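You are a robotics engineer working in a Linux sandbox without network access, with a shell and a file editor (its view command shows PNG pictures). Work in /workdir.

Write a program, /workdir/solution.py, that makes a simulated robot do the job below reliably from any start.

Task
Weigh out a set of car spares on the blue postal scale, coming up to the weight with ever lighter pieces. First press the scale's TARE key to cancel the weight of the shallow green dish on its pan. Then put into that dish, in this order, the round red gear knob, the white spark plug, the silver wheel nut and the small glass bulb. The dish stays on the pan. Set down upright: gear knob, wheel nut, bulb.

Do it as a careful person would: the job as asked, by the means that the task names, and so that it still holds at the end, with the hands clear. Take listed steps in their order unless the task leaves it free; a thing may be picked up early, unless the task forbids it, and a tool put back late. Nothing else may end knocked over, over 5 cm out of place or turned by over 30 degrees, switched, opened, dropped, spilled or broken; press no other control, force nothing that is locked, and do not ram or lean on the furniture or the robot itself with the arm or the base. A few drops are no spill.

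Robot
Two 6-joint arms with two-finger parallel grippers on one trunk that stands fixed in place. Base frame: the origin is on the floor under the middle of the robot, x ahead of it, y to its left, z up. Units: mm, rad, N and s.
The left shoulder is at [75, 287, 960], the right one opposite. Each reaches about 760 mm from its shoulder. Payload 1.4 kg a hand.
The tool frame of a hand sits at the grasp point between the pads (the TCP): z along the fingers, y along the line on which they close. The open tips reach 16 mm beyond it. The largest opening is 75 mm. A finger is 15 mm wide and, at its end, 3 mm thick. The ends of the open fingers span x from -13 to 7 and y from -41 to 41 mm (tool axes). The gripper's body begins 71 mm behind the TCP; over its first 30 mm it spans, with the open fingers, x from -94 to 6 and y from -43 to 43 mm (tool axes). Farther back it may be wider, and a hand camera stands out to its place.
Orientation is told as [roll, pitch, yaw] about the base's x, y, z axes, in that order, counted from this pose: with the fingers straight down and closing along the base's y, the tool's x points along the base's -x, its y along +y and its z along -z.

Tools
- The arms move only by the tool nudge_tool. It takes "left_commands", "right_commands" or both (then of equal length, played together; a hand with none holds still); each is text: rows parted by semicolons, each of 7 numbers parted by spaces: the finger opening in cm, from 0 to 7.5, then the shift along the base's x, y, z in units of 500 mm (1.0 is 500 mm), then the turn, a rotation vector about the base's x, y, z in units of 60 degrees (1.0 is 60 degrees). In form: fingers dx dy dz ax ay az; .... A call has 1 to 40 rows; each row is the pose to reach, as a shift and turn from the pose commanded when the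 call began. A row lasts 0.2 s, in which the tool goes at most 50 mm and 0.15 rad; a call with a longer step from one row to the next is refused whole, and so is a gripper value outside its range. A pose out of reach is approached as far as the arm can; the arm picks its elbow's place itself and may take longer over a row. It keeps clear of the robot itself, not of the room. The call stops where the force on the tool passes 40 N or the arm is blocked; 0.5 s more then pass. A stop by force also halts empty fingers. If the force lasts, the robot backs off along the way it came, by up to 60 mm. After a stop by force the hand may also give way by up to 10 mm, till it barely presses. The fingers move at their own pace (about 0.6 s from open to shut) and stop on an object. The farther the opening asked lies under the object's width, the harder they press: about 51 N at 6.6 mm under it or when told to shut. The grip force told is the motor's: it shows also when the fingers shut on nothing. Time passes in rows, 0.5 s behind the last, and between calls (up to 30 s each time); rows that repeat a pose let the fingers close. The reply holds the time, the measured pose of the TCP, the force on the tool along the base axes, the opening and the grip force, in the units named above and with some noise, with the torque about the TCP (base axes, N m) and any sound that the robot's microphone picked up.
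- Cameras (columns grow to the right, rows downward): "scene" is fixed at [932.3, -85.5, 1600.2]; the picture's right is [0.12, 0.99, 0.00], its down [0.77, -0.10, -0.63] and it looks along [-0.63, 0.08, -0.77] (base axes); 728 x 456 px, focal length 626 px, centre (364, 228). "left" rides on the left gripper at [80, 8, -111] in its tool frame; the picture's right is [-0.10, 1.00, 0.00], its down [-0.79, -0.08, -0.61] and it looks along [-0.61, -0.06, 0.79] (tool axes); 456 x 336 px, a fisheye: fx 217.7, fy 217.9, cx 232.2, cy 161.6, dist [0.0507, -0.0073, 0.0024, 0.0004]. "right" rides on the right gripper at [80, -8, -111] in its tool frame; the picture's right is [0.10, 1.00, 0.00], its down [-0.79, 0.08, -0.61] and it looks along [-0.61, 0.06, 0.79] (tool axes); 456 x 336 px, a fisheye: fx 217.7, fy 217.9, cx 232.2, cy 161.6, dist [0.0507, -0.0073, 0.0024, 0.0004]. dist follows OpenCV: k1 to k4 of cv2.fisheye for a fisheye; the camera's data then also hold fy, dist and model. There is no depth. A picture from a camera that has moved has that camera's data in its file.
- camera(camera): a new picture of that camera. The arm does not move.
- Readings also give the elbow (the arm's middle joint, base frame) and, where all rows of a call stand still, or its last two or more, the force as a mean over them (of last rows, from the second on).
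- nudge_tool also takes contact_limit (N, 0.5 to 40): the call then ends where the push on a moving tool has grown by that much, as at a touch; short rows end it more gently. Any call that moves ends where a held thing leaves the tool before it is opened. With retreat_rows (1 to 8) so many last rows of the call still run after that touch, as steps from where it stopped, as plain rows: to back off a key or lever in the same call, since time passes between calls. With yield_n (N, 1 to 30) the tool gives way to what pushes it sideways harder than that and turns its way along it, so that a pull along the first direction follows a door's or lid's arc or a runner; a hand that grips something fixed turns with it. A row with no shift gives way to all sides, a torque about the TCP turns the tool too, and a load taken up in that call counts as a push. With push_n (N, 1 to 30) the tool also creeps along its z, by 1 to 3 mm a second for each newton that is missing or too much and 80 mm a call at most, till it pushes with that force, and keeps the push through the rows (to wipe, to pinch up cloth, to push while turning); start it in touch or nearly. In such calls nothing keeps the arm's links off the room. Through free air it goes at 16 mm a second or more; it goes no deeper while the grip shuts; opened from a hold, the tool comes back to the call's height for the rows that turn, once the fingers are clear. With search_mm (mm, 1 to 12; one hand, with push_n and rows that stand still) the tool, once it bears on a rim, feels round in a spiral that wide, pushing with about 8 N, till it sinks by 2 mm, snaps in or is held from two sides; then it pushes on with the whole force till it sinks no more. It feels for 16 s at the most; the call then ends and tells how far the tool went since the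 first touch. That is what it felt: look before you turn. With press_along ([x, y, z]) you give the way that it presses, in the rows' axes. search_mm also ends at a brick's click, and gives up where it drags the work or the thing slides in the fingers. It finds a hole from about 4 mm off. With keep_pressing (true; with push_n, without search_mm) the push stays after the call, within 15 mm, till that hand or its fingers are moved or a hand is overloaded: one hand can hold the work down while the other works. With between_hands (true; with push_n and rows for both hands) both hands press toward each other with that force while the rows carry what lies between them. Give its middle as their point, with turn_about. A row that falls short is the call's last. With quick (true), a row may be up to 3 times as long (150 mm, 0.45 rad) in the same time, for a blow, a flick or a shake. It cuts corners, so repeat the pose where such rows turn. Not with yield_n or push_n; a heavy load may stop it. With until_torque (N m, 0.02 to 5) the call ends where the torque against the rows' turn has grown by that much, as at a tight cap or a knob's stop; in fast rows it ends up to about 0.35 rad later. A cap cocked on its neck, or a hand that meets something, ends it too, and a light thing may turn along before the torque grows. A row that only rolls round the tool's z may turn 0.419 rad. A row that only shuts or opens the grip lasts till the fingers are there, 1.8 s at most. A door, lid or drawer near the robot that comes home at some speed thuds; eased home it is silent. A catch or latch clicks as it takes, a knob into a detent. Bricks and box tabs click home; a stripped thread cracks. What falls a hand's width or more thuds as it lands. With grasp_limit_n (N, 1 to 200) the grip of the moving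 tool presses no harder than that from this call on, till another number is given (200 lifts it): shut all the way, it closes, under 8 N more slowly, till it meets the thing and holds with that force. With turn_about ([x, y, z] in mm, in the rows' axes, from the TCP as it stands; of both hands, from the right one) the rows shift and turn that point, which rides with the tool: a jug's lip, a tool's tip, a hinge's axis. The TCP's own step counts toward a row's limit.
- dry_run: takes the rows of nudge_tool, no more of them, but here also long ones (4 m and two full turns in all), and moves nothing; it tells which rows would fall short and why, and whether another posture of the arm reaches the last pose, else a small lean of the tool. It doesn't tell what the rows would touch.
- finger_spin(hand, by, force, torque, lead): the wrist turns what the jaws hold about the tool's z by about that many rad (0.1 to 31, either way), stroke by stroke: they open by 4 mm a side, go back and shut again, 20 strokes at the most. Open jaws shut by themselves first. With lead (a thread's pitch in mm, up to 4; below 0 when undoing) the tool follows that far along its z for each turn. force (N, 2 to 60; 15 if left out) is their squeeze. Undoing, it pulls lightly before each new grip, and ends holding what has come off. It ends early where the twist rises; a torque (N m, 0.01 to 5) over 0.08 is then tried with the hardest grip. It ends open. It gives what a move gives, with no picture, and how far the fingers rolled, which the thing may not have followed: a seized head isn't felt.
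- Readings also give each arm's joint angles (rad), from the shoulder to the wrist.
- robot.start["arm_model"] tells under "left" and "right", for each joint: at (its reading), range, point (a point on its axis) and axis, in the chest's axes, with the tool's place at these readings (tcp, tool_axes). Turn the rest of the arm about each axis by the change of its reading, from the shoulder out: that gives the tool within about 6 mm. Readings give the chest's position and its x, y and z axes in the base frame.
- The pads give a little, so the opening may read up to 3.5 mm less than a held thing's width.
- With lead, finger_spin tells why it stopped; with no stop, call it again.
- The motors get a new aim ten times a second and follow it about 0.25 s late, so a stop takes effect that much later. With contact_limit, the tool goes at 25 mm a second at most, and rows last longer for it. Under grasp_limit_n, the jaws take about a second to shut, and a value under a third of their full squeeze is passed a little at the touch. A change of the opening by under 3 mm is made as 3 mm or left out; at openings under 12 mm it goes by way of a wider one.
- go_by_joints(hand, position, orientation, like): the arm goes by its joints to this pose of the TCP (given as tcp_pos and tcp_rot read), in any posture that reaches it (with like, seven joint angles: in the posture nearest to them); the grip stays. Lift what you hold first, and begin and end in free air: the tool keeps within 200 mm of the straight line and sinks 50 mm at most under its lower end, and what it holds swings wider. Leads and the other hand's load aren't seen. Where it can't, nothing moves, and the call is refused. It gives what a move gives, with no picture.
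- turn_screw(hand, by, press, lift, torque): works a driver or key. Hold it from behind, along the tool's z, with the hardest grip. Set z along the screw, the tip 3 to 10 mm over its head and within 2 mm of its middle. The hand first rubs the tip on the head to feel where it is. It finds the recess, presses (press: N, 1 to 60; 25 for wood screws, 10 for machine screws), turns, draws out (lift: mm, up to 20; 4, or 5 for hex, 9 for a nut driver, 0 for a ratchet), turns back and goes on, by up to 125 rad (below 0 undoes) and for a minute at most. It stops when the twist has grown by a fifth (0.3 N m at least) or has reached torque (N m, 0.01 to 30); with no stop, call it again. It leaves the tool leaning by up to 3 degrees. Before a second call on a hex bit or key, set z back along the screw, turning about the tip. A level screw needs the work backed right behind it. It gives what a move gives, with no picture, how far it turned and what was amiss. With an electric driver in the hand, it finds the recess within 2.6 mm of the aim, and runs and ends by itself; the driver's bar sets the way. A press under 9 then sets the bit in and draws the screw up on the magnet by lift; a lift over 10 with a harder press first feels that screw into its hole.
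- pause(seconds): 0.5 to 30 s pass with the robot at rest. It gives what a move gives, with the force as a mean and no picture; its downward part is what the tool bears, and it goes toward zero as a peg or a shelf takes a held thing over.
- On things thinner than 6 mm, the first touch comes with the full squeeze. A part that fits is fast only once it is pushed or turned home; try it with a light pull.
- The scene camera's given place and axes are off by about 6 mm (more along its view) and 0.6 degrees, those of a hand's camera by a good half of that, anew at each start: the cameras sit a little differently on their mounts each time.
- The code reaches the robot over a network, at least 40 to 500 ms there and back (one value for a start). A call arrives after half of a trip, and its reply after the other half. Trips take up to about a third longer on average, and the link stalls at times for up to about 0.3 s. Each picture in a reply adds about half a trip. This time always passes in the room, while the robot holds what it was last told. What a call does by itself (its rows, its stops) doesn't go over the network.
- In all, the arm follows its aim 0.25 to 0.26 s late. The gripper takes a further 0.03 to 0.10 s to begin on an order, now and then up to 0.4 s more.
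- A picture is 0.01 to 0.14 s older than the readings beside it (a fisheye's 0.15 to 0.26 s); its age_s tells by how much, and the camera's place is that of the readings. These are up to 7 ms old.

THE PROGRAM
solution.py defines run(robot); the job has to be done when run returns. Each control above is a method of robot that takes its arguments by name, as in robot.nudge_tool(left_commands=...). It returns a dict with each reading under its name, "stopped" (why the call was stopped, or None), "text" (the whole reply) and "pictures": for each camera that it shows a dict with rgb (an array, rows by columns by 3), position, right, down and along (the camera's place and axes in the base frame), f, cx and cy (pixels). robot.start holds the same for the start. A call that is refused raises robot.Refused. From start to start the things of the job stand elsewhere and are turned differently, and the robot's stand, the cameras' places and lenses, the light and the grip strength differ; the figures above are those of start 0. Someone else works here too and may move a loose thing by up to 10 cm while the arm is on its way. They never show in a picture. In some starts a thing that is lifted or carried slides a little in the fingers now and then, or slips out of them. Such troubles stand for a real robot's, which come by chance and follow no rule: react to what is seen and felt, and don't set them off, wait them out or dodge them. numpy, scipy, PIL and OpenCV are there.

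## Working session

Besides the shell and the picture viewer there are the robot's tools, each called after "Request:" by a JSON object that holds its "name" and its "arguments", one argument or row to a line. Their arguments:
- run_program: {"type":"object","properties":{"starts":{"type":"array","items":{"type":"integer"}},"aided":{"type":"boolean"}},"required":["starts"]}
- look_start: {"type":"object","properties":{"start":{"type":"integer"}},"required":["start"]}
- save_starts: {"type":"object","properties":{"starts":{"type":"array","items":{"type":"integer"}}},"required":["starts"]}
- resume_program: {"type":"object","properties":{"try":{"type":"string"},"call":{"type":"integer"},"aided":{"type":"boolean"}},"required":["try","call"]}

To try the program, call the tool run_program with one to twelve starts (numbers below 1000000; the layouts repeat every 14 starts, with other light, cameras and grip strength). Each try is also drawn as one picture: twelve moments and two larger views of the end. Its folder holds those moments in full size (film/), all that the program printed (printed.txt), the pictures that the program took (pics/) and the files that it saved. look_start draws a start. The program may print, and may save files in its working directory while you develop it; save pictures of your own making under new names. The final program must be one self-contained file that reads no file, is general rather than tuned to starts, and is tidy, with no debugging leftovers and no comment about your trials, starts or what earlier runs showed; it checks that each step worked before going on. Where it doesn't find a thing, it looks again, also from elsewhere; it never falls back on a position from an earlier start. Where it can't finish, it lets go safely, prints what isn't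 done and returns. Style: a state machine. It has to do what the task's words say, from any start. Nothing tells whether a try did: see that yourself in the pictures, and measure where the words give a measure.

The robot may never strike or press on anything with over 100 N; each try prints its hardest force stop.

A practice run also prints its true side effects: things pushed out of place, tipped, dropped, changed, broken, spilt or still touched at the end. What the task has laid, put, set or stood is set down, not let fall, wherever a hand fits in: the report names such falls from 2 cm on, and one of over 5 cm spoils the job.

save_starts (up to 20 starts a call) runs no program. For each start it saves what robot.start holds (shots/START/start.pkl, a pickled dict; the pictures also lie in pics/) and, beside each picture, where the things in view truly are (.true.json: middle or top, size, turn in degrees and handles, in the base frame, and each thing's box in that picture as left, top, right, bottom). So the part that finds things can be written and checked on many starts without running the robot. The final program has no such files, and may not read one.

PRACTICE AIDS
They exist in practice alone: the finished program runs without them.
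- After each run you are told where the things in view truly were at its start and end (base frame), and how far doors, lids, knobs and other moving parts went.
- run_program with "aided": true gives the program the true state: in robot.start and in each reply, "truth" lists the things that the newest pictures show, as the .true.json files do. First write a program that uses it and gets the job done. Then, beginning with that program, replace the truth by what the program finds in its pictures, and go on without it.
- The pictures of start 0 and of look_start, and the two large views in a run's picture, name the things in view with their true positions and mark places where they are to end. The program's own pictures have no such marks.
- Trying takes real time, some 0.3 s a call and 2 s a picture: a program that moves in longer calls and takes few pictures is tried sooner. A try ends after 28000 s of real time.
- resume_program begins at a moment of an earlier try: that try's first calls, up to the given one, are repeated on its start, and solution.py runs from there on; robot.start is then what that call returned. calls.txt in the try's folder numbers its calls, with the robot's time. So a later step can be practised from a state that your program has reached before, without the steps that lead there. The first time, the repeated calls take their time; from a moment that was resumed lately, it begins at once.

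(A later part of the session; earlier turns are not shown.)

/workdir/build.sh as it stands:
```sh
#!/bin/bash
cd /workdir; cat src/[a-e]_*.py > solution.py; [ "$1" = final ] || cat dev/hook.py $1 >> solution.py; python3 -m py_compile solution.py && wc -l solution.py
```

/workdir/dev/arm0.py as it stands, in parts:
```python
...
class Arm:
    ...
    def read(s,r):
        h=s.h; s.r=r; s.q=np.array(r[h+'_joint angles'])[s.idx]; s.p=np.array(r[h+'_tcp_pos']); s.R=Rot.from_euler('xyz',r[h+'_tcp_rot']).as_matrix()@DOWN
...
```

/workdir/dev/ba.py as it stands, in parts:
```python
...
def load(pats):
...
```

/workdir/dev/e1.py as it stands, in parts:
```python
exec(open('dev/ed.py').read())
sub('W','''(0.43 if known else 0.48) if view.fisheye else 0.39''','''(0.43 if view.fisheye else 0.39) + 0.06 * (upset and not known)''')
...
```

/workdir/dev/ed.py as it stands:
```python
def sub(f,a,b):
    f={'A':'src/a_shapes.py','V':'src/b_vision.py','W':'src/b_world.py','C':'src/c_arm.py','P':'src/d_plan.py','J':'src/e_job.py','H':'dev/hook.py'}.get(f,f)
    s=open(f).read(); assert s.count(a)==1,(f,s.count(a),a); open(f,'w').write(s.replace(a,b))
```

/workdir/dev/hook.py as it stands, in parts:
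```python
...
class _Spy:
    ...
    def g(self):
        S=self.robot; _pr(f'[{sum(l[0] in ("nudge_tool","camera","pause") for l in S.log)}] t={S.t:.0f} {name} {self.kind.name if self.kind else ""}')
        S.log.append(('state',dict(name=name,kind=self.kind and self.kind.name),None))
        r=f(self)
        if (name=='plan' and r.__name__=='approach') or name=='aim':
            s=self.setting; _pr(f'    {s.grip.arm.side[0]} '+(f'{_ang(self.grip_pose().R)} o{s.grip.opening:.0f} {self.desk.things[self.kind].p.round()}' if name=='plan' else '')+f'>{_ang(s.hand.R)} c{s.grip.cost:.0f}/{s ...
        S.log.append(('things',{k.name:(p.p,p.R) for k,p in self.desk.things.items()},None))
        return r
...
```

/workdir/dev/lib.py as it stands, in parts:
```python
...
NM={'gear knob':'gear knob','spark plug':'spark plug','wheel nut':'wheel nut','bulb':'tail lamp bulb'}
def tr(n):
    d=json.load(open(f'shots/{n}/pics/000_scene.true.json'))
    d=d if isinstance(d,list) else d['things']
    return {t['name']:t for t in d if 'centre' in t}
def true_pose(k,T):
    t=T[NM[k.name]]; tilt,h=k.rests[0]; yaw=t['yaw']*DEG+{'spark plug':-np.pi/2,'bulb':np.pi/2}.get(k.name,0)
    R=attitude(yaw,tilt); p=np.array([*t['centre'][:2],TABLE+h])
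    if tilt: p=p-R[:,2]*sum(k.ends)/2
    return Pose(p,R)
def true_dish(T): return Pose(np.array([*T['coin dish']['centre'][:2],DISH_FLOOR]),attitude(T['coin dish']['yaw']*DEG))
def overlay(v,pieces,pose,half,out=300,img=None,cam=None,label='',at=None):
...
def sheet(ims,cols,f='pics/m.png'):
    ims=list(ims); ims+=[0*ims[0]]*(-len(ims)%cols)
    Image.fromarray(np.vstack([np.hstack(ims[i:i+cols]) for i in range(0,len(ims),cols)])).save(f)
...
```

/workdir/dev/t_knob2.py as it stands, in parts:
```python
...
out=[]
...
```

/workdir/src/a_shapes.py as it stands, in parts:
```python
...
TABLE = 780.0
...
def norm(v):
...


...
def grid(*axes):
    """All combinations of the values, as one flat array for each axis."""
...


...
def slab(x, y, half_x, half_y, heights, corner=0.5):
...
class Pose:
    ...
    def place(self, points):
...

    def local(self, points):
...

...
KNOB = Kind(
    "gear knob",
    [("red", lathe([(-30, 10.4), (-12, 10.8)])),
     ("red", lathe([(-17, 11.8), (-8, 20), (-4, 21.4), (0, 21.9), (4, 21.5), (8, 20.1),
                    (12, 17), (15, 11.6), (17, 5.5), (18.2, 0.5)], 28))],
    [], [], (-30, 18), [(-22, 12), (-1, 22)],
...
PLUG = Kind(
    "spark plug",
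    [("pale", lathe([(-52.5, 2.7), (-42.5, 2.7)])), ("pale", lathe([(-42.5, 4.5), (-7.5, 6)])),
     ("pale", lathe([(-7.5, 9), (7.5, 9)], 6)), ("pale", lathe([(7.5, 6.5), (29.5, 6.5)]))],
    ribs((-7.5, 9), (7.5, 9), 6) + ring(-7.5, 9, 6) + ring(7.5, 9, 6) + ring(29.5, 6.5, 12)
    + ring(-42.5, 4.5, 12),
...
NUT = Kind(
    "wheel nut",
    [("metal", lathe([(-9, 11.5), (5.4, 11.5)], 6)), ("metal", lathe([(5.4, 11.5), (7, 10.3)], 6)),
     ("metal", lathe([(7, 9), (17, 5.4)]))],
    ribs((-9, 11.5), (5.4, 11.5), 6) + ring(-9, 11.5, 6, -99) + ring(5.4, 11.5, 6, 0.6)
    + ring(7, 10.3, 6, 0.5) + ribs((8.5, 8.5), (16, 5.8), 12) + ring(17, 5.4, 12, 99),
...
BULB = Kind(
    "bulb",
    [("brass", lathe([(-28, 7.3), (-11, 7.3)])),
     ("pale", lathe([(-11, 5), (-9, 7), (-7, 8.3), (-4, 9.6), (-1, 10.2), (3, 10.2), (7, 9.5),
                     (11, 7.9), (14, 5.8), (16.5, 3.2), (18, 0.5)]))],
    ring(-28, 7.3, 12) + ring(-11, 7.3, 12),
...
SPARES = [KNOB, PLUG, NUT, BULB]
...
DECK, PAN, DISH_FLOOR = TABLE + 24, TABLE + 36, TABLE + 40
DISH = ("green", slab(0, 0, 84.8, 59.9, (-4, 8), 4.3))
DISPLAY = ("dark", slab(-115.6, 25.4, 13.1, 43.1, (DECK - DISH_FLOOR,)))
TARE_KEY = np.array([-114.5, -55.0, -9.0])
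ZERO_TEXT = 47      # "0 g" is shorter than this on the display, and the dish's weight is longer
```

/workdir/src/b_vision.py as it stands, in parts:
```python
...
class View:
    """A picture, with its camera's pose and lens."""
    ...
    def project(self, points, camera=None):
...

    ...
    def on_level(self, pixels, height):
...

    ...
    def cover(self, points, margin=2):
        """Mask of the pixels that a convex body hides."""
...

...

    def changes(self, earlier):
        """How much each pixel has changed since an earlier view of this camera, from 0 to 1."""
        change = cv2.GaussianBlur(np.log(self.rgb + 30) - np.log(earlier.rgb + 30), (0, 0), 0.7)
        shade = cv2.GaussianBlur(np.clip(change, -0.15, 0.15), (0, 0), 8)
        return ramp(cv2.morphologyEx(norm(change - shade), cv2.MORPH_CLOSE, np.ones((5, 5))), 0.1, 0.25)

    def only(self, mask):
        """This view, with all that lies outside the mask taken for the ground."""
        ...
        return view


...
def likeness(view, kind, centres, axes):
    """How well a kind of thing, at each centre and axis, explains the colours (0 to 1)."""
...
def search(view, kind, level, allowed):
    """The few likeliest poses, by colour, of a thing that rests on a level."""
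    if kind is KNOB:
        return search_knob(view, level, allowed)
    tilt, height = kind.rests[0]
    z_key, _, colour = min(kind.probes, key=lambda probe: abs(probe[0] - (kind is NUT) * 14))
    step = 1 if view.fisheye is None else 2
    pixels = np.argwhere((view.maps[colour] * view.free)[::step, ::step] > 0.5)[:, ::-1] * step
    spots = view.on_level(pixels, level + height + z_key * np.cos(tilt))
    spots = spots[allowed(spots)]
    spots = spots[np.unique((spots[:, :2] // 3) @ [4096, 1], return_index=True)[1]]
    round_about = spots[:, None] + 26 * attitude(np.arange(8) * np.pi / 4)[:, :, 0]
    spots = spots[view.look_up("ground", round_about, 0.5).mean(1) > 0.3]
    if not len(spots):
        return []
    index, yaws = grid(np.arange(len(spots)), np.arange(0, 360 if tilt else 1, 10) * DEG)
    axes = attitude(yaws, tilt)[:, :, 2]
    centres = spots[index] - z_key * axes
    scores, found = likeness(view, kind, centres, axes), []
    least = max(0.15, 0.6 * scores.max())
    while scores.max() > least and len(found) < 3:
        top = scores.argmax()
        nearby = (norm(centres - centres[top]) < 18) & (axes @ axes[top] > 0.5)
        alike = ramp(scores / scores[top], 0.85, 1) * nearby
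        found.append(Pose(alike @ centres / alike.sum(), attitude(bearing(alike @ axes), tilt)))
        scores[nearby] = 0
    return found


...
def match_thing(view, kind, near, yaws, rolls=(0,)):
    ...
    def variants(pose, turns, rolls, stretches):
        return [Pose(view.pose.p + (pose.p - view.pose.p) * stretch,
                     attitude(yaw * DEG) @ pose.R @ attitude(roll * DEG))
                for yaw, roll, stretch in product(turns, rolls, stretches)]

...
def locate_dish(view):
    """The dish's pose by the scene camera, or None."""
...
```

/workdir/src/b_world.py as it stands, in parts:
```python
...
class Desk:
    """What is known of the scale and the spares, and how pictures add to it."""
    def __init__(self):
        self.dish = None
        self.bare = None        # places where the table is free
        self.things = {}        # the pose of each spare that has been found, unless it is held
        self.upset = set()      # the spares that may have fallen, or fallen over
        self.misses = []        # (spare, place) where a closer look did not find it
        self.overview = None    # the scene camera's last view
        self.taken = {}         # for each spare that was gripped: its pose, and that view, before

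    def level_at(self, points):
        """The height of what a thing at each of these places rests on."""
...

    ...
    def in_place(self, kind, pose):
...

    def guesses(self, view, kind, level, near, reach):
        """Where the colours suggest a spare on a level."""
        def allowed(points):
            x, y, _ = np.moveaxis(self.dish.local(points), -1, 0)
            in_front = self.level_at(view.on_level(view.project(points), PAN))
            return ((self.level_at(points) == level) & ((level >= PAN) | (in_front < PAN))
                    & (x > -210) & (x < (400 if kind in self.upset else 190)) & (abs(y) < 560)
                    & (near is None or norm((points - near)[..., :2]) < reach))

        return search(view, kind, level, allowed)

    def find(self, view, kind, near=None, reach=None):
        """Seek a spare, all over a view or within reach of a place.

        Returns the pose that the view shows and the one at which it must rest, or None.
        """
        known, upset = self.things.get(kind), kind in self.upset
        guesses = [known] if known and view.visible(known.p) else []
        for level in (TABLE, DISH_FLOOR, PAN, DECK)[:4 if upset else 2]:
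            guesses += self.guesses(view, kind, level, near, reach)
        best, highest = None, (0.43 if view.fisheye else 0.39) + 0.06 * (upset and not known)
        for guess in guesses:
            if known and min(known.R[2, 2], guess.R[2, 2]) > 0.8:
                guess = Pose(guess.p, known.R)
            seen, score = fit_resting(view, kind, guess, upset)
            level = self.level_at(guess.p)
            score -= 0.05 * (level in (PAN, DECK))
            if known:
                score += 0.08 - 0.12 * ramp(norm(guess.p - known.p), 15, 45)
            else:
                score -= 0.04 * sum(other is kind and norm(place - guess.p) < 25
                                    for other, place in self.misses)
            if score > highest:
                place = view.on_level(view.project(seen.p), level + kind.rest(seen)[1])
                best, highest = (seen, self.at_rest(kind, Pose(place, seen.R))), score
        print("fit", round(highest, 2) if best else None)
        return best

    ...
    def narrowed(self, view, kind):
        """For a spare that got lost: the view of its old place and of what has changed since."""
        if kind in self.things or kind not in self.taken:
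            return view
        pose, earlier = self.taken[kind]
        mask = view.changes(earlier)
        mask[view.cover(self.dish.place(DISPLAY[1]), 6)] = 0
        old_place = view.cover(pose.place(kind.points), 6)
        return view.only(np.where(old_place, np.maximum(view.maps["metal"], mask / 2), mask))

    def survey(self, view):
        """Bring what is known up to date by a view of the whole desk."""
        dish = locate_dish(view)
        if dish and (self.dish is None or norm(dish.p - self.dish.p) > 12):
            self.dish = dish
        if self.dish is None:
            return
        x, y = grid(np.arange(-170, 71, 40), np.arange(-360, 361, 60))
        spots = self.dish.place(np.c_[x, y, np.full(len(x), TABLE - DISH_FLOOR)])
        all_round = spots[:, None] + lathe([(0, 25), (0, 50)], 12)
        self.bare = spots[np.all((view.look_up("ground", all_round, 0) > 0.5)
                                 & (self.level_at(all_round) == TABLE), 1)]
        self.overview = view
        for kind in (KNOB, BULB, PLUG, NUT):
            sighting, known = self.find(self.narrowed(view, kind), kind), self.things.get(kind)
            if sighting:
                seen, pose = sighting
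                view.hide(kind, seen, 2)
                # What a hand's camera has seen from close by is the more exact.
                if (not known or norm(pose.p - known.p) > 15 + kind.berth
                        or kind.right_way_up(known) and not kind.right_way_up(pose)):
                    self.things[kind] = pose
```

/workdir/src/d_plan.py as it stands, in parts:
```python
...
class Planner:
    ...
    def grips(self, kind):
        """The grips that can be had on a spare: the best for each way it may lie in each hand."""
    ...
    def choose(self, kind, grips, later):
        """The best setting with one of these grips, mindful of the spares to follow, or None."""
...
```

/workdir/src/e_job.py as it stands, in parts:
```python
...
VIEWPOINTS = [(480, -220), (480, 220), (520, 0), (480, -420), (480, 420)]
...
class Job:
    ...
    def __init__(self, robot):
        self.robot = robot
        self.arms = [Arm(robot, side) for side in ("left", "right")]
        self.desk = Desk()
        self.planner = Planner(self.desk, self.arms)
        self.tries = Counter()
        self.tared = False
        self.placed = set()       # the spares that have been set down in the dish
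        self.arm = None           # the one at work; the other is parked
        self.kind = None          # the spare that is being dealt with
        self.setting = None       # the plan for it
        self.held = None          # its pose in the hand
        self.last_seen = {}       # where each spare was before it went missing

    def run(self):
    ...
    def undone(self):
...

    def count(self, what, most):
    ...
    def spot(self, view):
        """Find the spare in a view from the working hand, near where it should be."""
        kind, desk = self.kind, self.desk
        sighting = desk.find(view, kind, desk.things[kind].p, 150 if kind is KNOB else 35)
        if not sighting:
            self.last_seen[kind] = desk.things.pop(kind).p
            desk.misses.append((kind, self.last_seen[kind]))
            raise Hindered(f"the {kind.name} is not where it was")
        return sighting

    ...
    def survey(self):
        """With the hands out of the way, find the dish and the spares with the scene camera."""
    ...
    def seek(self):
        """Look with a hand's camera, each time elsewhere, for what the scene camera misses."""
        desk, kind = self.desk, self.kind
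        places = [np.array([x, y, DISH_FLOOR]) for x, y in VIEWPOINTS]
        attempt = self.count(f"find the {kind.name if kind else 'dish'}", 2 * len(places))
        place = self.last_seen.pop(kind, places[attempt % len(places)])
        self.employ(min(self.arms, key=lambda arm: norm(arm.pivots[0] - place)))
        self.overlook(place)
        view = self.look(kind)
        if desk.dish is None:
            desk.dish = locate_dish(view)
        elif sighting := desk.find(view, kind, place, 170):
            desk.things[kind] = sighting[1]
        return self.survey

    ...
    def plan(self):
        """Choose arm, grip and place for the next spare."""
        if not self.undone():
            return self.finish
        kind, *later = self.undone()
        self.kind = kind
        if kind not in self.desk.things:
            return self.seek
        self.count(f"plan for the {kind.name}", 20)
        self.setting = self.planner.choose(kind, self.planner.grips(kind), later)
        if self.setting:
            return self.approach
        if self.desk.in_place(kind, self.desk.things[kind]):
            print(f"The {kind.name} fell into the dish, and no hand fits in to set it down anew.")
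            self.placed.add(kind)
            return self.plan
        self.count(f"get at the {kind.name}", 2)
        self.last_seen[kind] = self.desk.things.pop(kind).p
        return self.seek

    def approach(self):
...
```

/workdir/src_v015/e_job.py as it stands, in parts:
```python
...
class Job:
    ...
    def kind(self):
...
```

```bash
cd /workdir && cat > dev/t_scene.py <<'E'
"""first survey on all shots and first scene pictures of runs: t_scene.py part parts"""
exec(open('dev/lib.py').read())
_p=print
def print(*a):
    global last
    if a[0]=='fit': last=a[1]
    else: _p(*a,flush=True)
items=[]
for n in sorted(map(int,os.listdir('shots'))):
    items.append((f's{n}',lambda n=n:(pickle.load(open(f'shots/{n}/start.pkl','rb'))['pictures']['scene'],tr(n))))
def first(run):
    r=pickle.load(open(run+'/log.pkl','rb'))[0][2]; return r['pictures']['scene'],{t['name']:t for t in r['truth'] if 'centre' in t}
for run in sorted(glob.glob('runs/020*')): items.append((run[5:],lambda run=run:first(run)))
part,parts=map(int,sys.argv[1:3]); out=[]
FR=fit_resting; cands=[]
def fit_resting(view,kind,guess,up):
    r=FR(view,kind,guess,up); cands.append((kind,guess,*r)); return r
for name,get in items[part::parts]:
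    pic,T=get(); v=View(pic); D=Desk(); cands.clear(); t0=time.time(); D.survey(v); dt=time.time()-t0
    if D.dish is None: print(name,'NO DISH'); continue
    TD=true_dish(T); msg=''
    for k in SPARES:
        P=D.things.get(k)
        if NM[k.name] not in T: msg+=f' {k.name} hidden'+(' FALSE' if P else ''); continue
        tp=true_pose(k,T); loc=TD.local(tp.p)
        ok=lambda P: norm((D.dish.local(P.p)-loc)[:2])<15 and P.R[:,2]@tp.R[:,2]>0.85
        good=max([c[3] for c in cands if c[0] is k and ok(c[1])],default=0); bad=max([c[3] for c in cands if c[0] is k and not ok(c[1])],default=0)
        out.append((k.name,good,bad,norm((D.dish.local(P.p)-loc)[:2]) if P and ok(P) else np.nan,dt))
        if not P or not ok(P) or good<bad+.06: msg+=f' {k.name} {"none" if not P else "ok" if ok(P) else "WRONG"} {good:.2f}/{bad:.2f} at {loc[:2].round()}'
    if msg: print(name,msg)
for k in SPARES:
    a=np.array([o[1:] for o in out if o[0]==k.name])
    with np.printoptions(precision=2): print(k.name,'good',np.percentile(a[a[:,0]>0,0],[0,10,50]),'bad',np.percentile(a[:,1],[50,90,100]),'err',np.nanpercentile(a[:,2],[50,100]),'t',a[:,3].mean().round(1))
E
cat > dev/two.sh <<'E'
#!/bin/bash
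export OMP_NUM_THREADS=1
s=$1; shift
python3 $s 0 2 "$@" >/tmp/o0 2>&1 & python3 $s 1 2 "$@" >/tmp/o1 2>&1; wait; cat /tmp/o0 /tmp/o1
E
chmod +x dev/two.sh; time dev/two.sh dev/t_scene.py
```

```text
s106  wheel nut none 0.00/0.33 at [-146.  225.]
s124  bulb none 0.00/0.32 at [-38. 279.]
s126  bulb ok 0.50/0.46 at [-18. 331.]
s134  wheel nut none 0.00/0.22 at [-146.  224.]
s136  wheel nut none 0.34/0.35 at [-145.  231.]
gear knob good [0.7  0.76 0.86] bad [0.   0.   0.05] err [3.32 9.18] t 4.5
spark plug good [0.53 0.58 0.68] bad [0.47 0.51 0.59] err [4.18 7.08] t 4.5
wheel nut good [0.34 0.45 0.53] bad [0.3  0.37 0.49] err [4.64 7.98] t 4.5
bulb good [0.44 0.49 0.63] bad [0.23 0.32 0.46] err [3.42 8.61] t 4.5
s107  bulb ok 0.00/0.61 at [-88. 294.]
s109  wheel nut none 0.00/0.29 at [-105.  292.]
s111  wheel nut none 0.32/0.30 at [-11. 148.]
s121  bulb ok 0.00/0.63 at [-88. 294.]
s139  wheel nut none 0.00/0.36 at [-11. 148.]
020_start30  bulb none 0.00/0.34 at [-20. 148.]
gear knob good [0.71 0.77 0.87] bad [0. 0. 0.] err [3.41 9.4 ] t 4.4
spark plug good [0.51 0.61 0.67] bad [0.48 0.57 0.61] err [ 3.78 10.21] t 4.4
wheel nut good [0.32 0.46 0.54] bad [0.28 0.37 0.44] err [ 3.93 10.78] t 4.4
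bulb good [0.42 0.54 0.64] bad [0.22 0.34 0.63] err [ 4.4  13.12] t 4.4
real	2m43.084s
user	5m0.627s
sys	0m13.787s
```

```bash
cd /workdir && cat > dev/t14.py <<'E'
exec(open('dev/lib.py').read())
ims=[]
for n,k in [(106,NUT),(134,NUT),(136,NUT),(109,NUT),(111,NUT),(139,NUT),(124,BULB),(126,BULB),(107,BULB)]:
    v=View(pickle.load(open(f'shots/{n}/start.pkl','rb'))['pictures']['scene']); T=tr(n); D=Desk(); D.dish=locate_dish(v); TD=true_dish(T); tp=true_pose(k,T); tp=Pose(D.dish.place(TD.local(tp.p)),tp.R)
    ims+=[overlay(v,None,tp,30,220,label=str(n)),overlay(v,None,tp,30,220,img=v.maps['metal' if k is NUT else 'brass']),overlay(v,None,tp,30,220,img=v.maps['ground'])]
    x,y=grid(np.arange(-12,13,2),np.arange(-12,13,2)); c=tp.p+np.c_[x,y,0*x]
    print(n,'like true %.2f'%likeness(v,k,c,np.tile(tp.R[:,2],(len(c),1))).max(),[(D.dish.local(g.p)[:2].round().tolist(),round(float(likeness(v,k,g.p[None],g.R[None,:,2])[0]),2)) for g in D.guesses(v,k,TABLE,None,None)])
sheet(ims,6)
E
python3 dev/t14.py
```

```text
106 like true 0.39 [([-22.0, -138.0], 0.86), ([82.0, 140.0], 0.78), ([38.0, -141.0], 0.73)]
134 like true 0.37 [([82.0, 140.0], 0.86), ([35.0, -135.0], 0.85), ([-19.0, -135.0], 0.8)]
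136 like true 0.79 [([-22.0, 157.0], 0.86), ([-90.0, -276.0], 0.78), ([-63.0, -297.0], 0.75)]
109 like true 0.46 [([60.0, 234.0], 0.88), ([52.0, -226.0], 0.81), ([73.0, -244.0], 0.76)]
111 like true 0.74 [([66.0, 280.0], 0.88), ([83.0, -329.0], 0.83), ([163.0, -81.0], 0.81)]
139 like true 0.54 [([60.0, 273.0], 0.97), ([58.0, -292.0], 0.97), ([77.0, -350.0], 0.72)]
124 like true 0.45 [([112.0, -218.0], 0.42), ([119.0, -216.0], 0.45), ([111.0, -218.0], 0.45)]
126 like true 0.84 [([-14.0, 324.0], 0.85)]
107 like true 0.52 [([-81.0, 308.0], 0.59), ([-105.0, 179.0], 0.36), ([-104.0, 185.0], 0.35)]
```

View /workdir/pics/m.png

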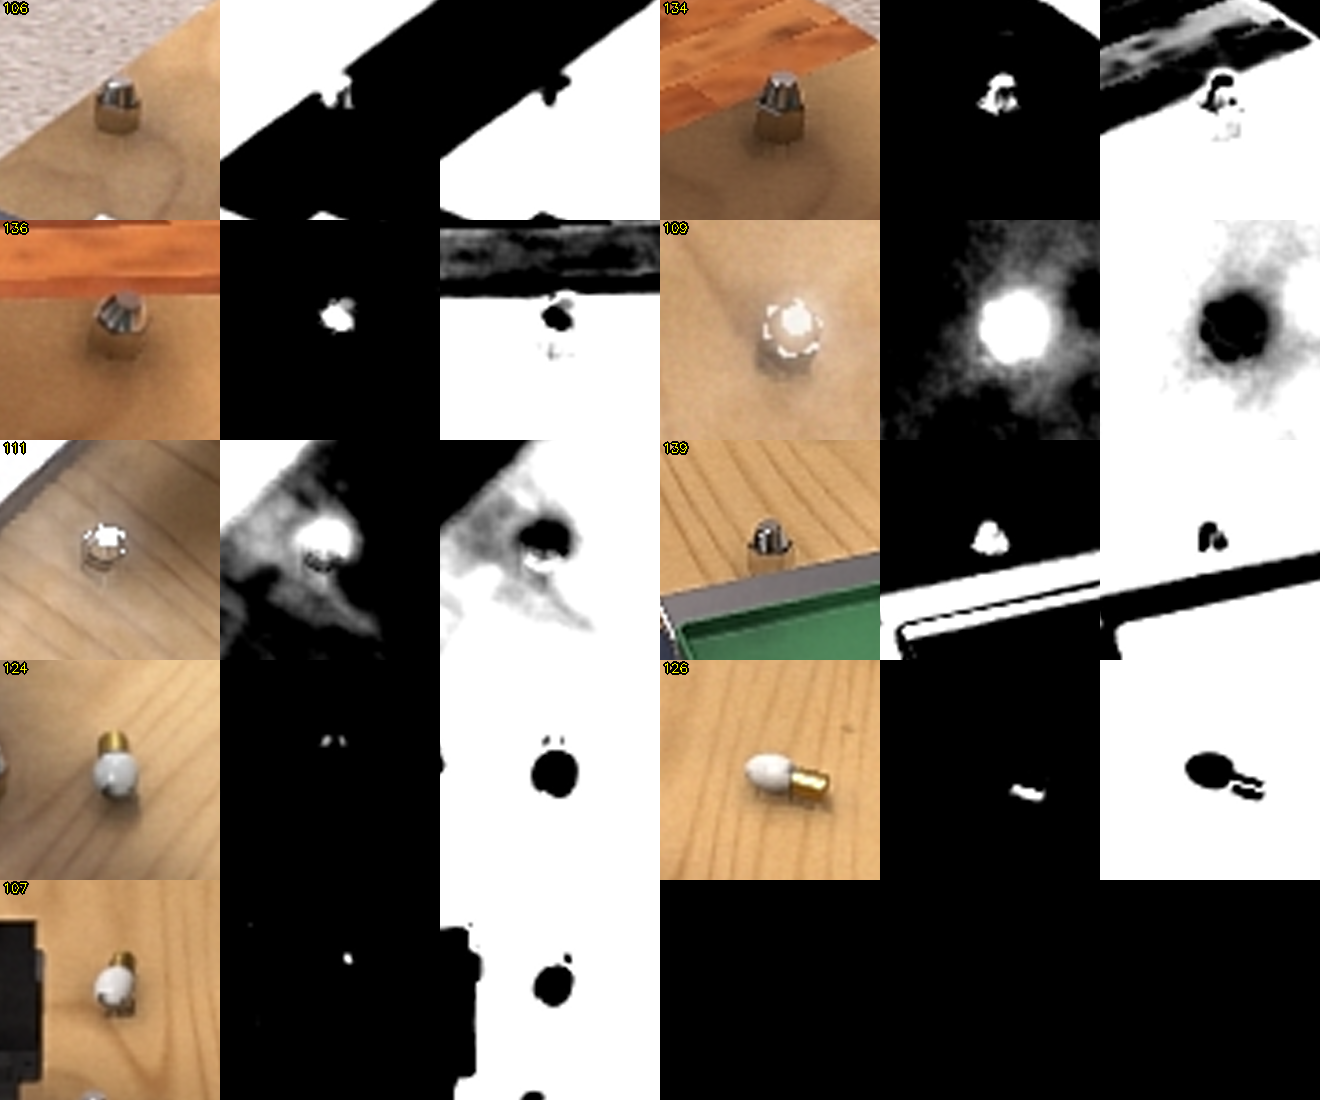

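```bash
cd /workdir && cp -r src src_v020 && python3 - <<'E'
exec(open('dev/ed.py').read())
sub('A','''TARE_KEY =''','''SCALE_TOPS = [DISH[1], slab(0, 0, 86, 101, (PAN - DISH_FLOOR,)),
              slab(-28, 0, 113, 86, (DECK - DISH_FLOOR,))]
TARE_KEY =''')
sub('V','''    def changes(self, earlier):''','''    def without(self, bodies):
        """This view, blind to all that these convex bodies cover."""
        view = copy(self)
        view.free = self.free * ~np.any([self.cover(points, 1) for points in bodies], 0)
        return view

    def changes(self, earlier):''')
sub('V','''    least = max(0.15, 0.6 * scores.max())
    while scores.max() > least and len(found) < 3:''','''    least = max(0.15, (0.6 if view.fisheye else 0.4) * scores.max())
    while scores.max() > least and len(found) < (3 if view.fisheye else 8):''')
sub('V','''                for yaw, roll, stretch in product(turns, rolls, stretches)]''','''                for yaw, roll, stretch in product(turns, rolls, stretches if view.fisheye else [1])]''')
sub('W','''            in_front = self.level_at(view.on_level(view.project(points), PAN))
            return ((self.level_at(points) == level) & ((level >= PAN) | (in_front < PAN))
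                    & (x > -210) & (x < (400 if kind in self.upset else 190)) & (abs(y) < 560)
                    & (near''','''            return ((self.level_at(points) == level) & (abs(y) < 560)
                    & (x > -210) & (x < (400 if kind in self.upset else 190))
                    & (near''')
sub('W','''        for level in (TABLE, DISH_FLOOR, PAN, DECK)[:4 if upset else 2]:
            guesses += self.guesses(view, kind, level, near, reach)
''','''        low = view if kind is KNOB else view.without(map(self.dish.place, SCALE_TOPS))
        for level in (TABLE, DISH_FLOOR, PAN, DECK)[:4 if upset else 1 + (kind in self.taken)]:
            guesses += self.guesses(view if level > TABLE else low, kind, level, near, reach)
''')
sub('W','''            seen, score = fit_resting(view, kind, guess, upset)
            level = self.level_at(guess.p)
''','''            level = self.level_at(guess.p)
            seen, score = fit_resting(view if level > TABLE else low, kind, guess, upset)
''')
E
time dev/two.sh dev/t_scene.py
```

```text
s6  wheel nut ok 0.42/0.38 at [-68. 151.]
s18  spark plug ok 0.63/0.63 at [  60. -272.]
s102  spark plug ok 0.60/0.59 at [  60. -272.]
s106  wheel nut none 0.00/0.31 at [-146.  225.] bulb WRONG 0.39/0.41 at [ 74. 145.]
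s110  bulb ok 0.45/0.43 at [-38. 279.]
s114  spark plug ok 0.55/0.55 at [   9. -158.]
s116  bulb ok 0.48/0.42 at [-56. 323.]
s120  wheel nut ok 0.42/0.36 at [-146.  224.]
s126  spark plug ok 0.71/0.67 at [  -6. -301.]
s130  bulb WRONG 0.39/0.42 at [-56. 323.]
s134  spark plug ok 0.69/0.68 at [  -7. -130.] wheel nut none 0.00/0.36 at [-146.  224.] bulb ok 0.43/0.43 at [ 74. 145.]
s136  wheel nut none 0.34/0.30 at [-145.  231.]
s138  bulb WRONG 0.39/0.42 at [-38. 279.]
gear knob good [0.7  0.76 0.86] bad [0.   0.   0.05] err [3.32 9.18] t 4.7
spark plug good [0.52 0.6  0.67] bad [0.47 0.59 0.68] err [4.03 7.08] t 4.7
wheel nut good [0.34 0.43 0.53] bad [0.34 0.39 0.43] err [3.96 7.19] t 4.7
bulb good [0.39 0.44 0.61] bad [0.42 0.44 0.46] err [3.63 8.18] t 4.7
s7  spark plug ok 0.69/0.67 at [ -45. -289.]
s9  spark plug ok 0.59/0.58 at [ -14. -335.]
s101  spark plug ok 0.67/0.67 at [  57. -220.]
s107  bulb ok 0.00/0.55 at [-88. 294.]
s109  wheel nut none 0.00/0.36 at [-105.  292.]
s111  wheel nut none 0.31/0.33 at [-11. 148.]
s113  wheel nut ok 0.57/0.57 at [-117.  239.]
s121  bulb ok 0.00/0.57 at [-88. 294.]
s131  bulb WRONG 0.39/0.47 at [-35. 158.]
s133  spark plug ok 0.59/0.60 at [ -45. -289.]
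s137  spark plug ok 0.73/0.72 at [  54. -238.]
020_start30  bulb ok 0.44/0.43 at [-20. 148.]
020_start34  spark plug ok 0.49/0.44 at [  28. -210.]
gear knob good [0.71 0.77 0.87] bad [0. 0. 0.] err [3.41 9.4 ] t 4.5
spark plug good [0.49 0.6  0.67] bad [0.48 0.59 0.72] err [ 3.92 10.06] t 4.5
wheel nut good [0.31 0.46 0.54] bad [0.35 0.38 0.57] err [ 3.96 10.78] t 4.5
bulb good [0.39 0.51 0.63] bad [0.42 0.45 0.57] err [ 3.88 11.56] t 4.5
real	2m49.707s
user	5m12.537s
sys	0m13.750s
```

```bash
cd /workdir && python3 - <<'E'
exec(open('dev/ed.py').read())
sub('dev/t_scene.py','''        good=max([c[3] for c in cands if c[0] is k and ok(c[1])],default=0); bad=max([c[3] for c in cands if c[0] is k and not ok(c[1])],default=0)''',
'''        lev=lambda c: Pose(v.on_level(v.project(c[2].p),c[1].p[2]),c[2].R)
        good=max([c[3] for c in cands if c[0] is k and ok(lev(c))],default=0); bad,bp=max([(c[3],lev(c)) for c in cands if c[0] is k and not ok(lev(c))],default=(0,None),key=lambda a:a[0])
        if bp:
            bl=D.dish.local(bp.p); nt=min(T.values(),key=lambda t:norm((TD.local(t['centre'])-bl)[:2])); on=nt['name'] if norm((TD.local(nt['centre'])-bl)[:2])<45 else str(bl[:2].round())
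        else: on=None''')
sub('dev/t_scene.py',"at {loc[:2].round()}'","at {loc[:2].round()} bad on {on}'")
sub('W','for kind in (KNOB, BULB, PLUG, NUT):','for kind in (KNOB, PLUG, BULB, NUT):')
E
time dev/two.sh dev/t_scene.py
```

```text
s6  wheel nut ok 0.42/0.38 at [-68. 151.] bad on [ 80. -68.]
s106  wheel nut none 0.00/0.31 at [-146.  225.] bad on postal scale tare key bulb WRONG 0.39/0.41 at [ 74. 145.] bad on tail lamp bulb
s110  bulb ok 0.45/0.43 at [-38. 279.] bad on [-133.   72.]
s116  bulb ok 0.48/0.42 at [-56. 323.] bad on postal scale tare key
s120  wheel nut ok 0.42/0.36 at [-146.  224.] bad on [-121.   78.]
s130  bulb WRONG 0.39/0.42 at [-56. 323.] bad on postal scale tare key
s134  wheel nut none 0.00/0.36 at [-146.  224.] bad on postal scale tare key bulb ok 0.43/0.43 at [ 74. 145.] bad on postal scale tare key
s136  wheel nut none 0.34/0.30 at [-145.  231.] bad on [ 89. -70.]
s138  bulb WRONG 0.39/0.42 at [-38. 279.] bad on postal scale tare key
gear knob good [0.7  0.76 0.86] bad [0.   0.   0.05] err [3.32 9.18] t 4.7
spark plug good [0.52 0.6  0.67] bad [0.47 0.5  0.59] err [4.03 7.08] t 4.7
wheel nut good [0.34 0.43 0.53] bad [0.34 0.39 0.43] err [3.96 7.19] t 4.7
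bulb good [0.39 0.44 0.61] bad [0.42 0.45 0.46] err [3.63 8.18] t 4.7
s109  wheel nut none 0.00/0.36 at [-105.  292.] bad on [-134.   76.]
s111  wheel nut none 0.31/0.33 at [-11. 148.] bad on [38. 91.]
s131  bulb WRONG 0.39/0.47 at [-35. 158.] bad on tail lamp bulb
020_start30  bulb ok 0.44/0.43 at [-20. 148.] bad on postal scale tare key
gear knob good [0.71 0.77 0.87] bad [0. 0. 0.] err [3.41 9.4 ] t 4.7
spark plug good [0.49 0.6  0.67] bad [0.47 0.52 0.58] err [ 3.92 10.06] t 4.7
wheel nut good [0.31 0.46 0.54] bad [0.35 0.38 0.41] err [ 3.96 10.78] t 4.7
bulb good [0.39 0.52 0.62] bad [0.42 0.45 0.47] err [ 3.88 11.56] t 4.7
real	2m51.399s
user	5m20.078s
sys	0m13.308s
```

```bash
cd /workdir && cp src_v020/*.py src/ && python3 - <<'E'
exec(open('dev/ed.py').read())
sub('A','''TARE_KEY =''','''SCALE = [DISH[1], slab(0, 0, 86, 101, (-8, PAN - DISH_FLOOR)),
         slab(-28, 0, 113, 86, (TABLE - DISH_FLOOR, DECK - DISH_FLOOR))]
TARE_KEY =''')
sub('V','''        view = copy(self)
        view.maps = {**self.maps, "metal": mask, "pale": self.maps["pale"] * mask,
                     "ground": np.maximum(self.maps["ground"], 1 - mask)}
        return view''','''        view = copy(self)
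        view.maps = {colour: values * mask for colour, values in self.maps.items()}
        view.maps["ground"] += 1 - mask
        return view''')
sub('V','''    least = max(0.15, 0.6 * scores.max())
    while scores.max() > least and len(found) < 3:''','''    least = max(0.15, (0.6 if view.fisheye else 0.4) * scores.max())
    while scores.max() > least and len(found) < (3 if view.fisheye else 6):''')
sub('W','''            in_front = self.level_at(view.on_level(view.project(points), PAN))
            return ((self.level_at(points) == level) & ((level >= PAN) | (in_front < PAN))
                    & (x > -210) & (x < (400 if kind in self.upset else 190)) & (abs(y) < 560)
                    & (near''','''            return ((self.level_at(points) == level) & (abs(y) < 560)
                    & (x > -210) & (x < (400 if kind in self.upset else 190))
                    & (near''')
sub('W','''        return search(view, kind, level, allowed)
''','''        if level == TABLE and kind is not KNOB:
            scale = np.any([view.cover(self.dish.place(part)) for part in SCALE], 0)
            view = view.only(np.float32(~scale))
        return search(view, kind, level, allowed)
''')
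sub('W','''[:4 if upset else 2]:''','''[:4 if upset else 1 + (kind in self.taken)]:''')
sub('W','''        return view.only(np.where(old_place, np.maximum(view.maps["metal"], mask / 2), mask))
''','''        mask = np.where(old_place, np.maximum(view.maps["metal"], mask / 2), mask)
        view = view.only(mask)
        view.maps["metal"] = mask
        return view
''')
sub('W','for kind in (KNOB, BULB, PLUG, NUT):','for kind in (KNOB, PLUG, BULB, NUT):')
E
time dev/two.sh dev/t_scene.py
```

```text
s106  wheel nut none 0.00/0.33 at [-146.  225.] bad on [ 169. -123.]
s130  bulb ok 0.44/0.41 at [-56. 323.] bad on tail lamp bulb
s134  wheel nut none 0.00/0.23 at [-146.  224.] bad on [138. -33.]
s136  wheel nut none 0.34/0.35 at [-145.  231.] bad on [ 118. -213.]
gear knob good [0.7  0.76 0.86] bad [0.   0.   0.05] err [3.32 9.18] t 4.8
spark plug good [0.53 0.57 0.68] bad [0.48 0.52 0.59] err [4.16 7.08] t 4.8
wheel nut good [0.34 0.45 0.53] bad [0.32 0.38 0.41] err [4.19 7.98] t 4.8
bulb good [0.44 0.49 0.63] bad [0.32 0.39 0.44] err [3.45 8.61] t 4.8
s109  wheel nut none 0.35/0.29 at [-105.  292.] bad on [-183.  187.]
s111  wheel nut none 0.32/0.29 at [-11. 148.] bad on [129. -21.]
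s139  wheel nut none 0.37/0.36 at [-11. 148.] bad on [-102.  182.]
020_start30  bulb none 0.37/0.34 at [-20. 148.] bad on [133. 478.]
gear knob good [0.71 0.77 0.87] bad [0. 0. 0.] err [3.41 9.4 ] t 4.6
spark plug good [0.51 0.61 0.67] bad [0.49 0.54 0.59] err [ 3.78 10.21] t 4.6
wheel nut good [0.32 0.43 0.54] bad [0.29 0.37 0.44] err [ 3.93 10.78] t 4.6
bulb good [0.37 0.54 0.64] bad [0.31 0.39 0.47] err [ 4.57 13.12] t 4.6
real	2m54.619s
user	5m21.084s
sys	0m13.412s
```

```bash
cd /workdir && python3 - <<'E'
exec(open('dev/ed.py').read())
sub('J','''        kind, *later = self.undone()
        self.kind = kind
        if kind not in self.desk.things:
            return self.seek
        self.count(f"plan for the {kind.name}", 20)
        self.setting = self.planner.choose(kind, self.planner.grips(kind), later)
        if self.setting:
            return self.approach
        if self.desk.in_place(kind, self.desk.things[kind]):
            print(f"The {kind.name} fell into the dish, and no hand fits in to set it down anew.")
            self.placed.add(kind)
            return self.plan
        self.count(f"get at the {kind.name}", 2)
        self.last_seen[kind] = self.desk.things.pop(kind).p
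        return self.seek
''','''        (kind, *later), things = self.undone(), self.desk.things
        for sought in self.undone():
            if sought not in things and (
                    sought is kind or self.tries[f"find the {sought.name}"] < len(VIEWPOINTS)):
                self.kind = sought
                return self.seek
        self.kind = kind
        self.count(f"plan for the {kind.name}", 20)
        self.setting = self.planner.choose(kind, self.planner.grips(kind), later)
        if self.setting:
            return self.approach
        if self.count(f"get at the {kind.name}", 3) > 1 and self.desk.in_place(kind, things[kind]):
            print(f"The {kind.name} fell into the dish, and no hand fits in to set it down anew.")
            self.placed.add(kind)
            return self.plan
        self.desk.hints[kind] = things.pop(kind).p
        return self.seek
''')
s=open('src/e_job.py').read()
s=s.replace("        self.last_seen = {}       # where each spare was before it went missing\n","")
s=s.replace('''            self.last_seen[kind] = desk.things.pop(kind).p
            desk.misses.append((kind, self.last_seen[kind]))''','''            desk.hints[kind] = desk.things.pop(kind).p
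            desk.misses.append((kind, desk.hints[kind]))''')
s=s.replace("self.last_seen.pop(","desk.hints.pop(").replace("self.last_seen[","self.desk.hints[")
open('src/e_job.py','w').write(s)
sub('W','''        self.misses = [] ''','''        self.hints = {}         # where to look first for each spare that is missing
        self.misses = [] ''')
E
grep -n "hints" src/*.py; ./build.sh
```

```text
src/b_world.py:13:        self.hints = {}         # where to look first for each spare that is missing
src/e_job.py:90:            desk.hints[kind] = desk.things.pop(kind).p
src/e_job.py:91:            desk.misses.append((kind, desk.hints[kind]))
src/e_job.py:175:        place = desk.hints.pop(kind, places[attempt % len(places)])
src/e_job.py:233:        self.desk.hints[kind] = things.pop(kind).p
src/e_job.py:342:            self.desk.hints[self.kind] = np.r_[arm.pose.p[:2], self.desk.level_at(arm.pose.p)]
1854 solution.py
```

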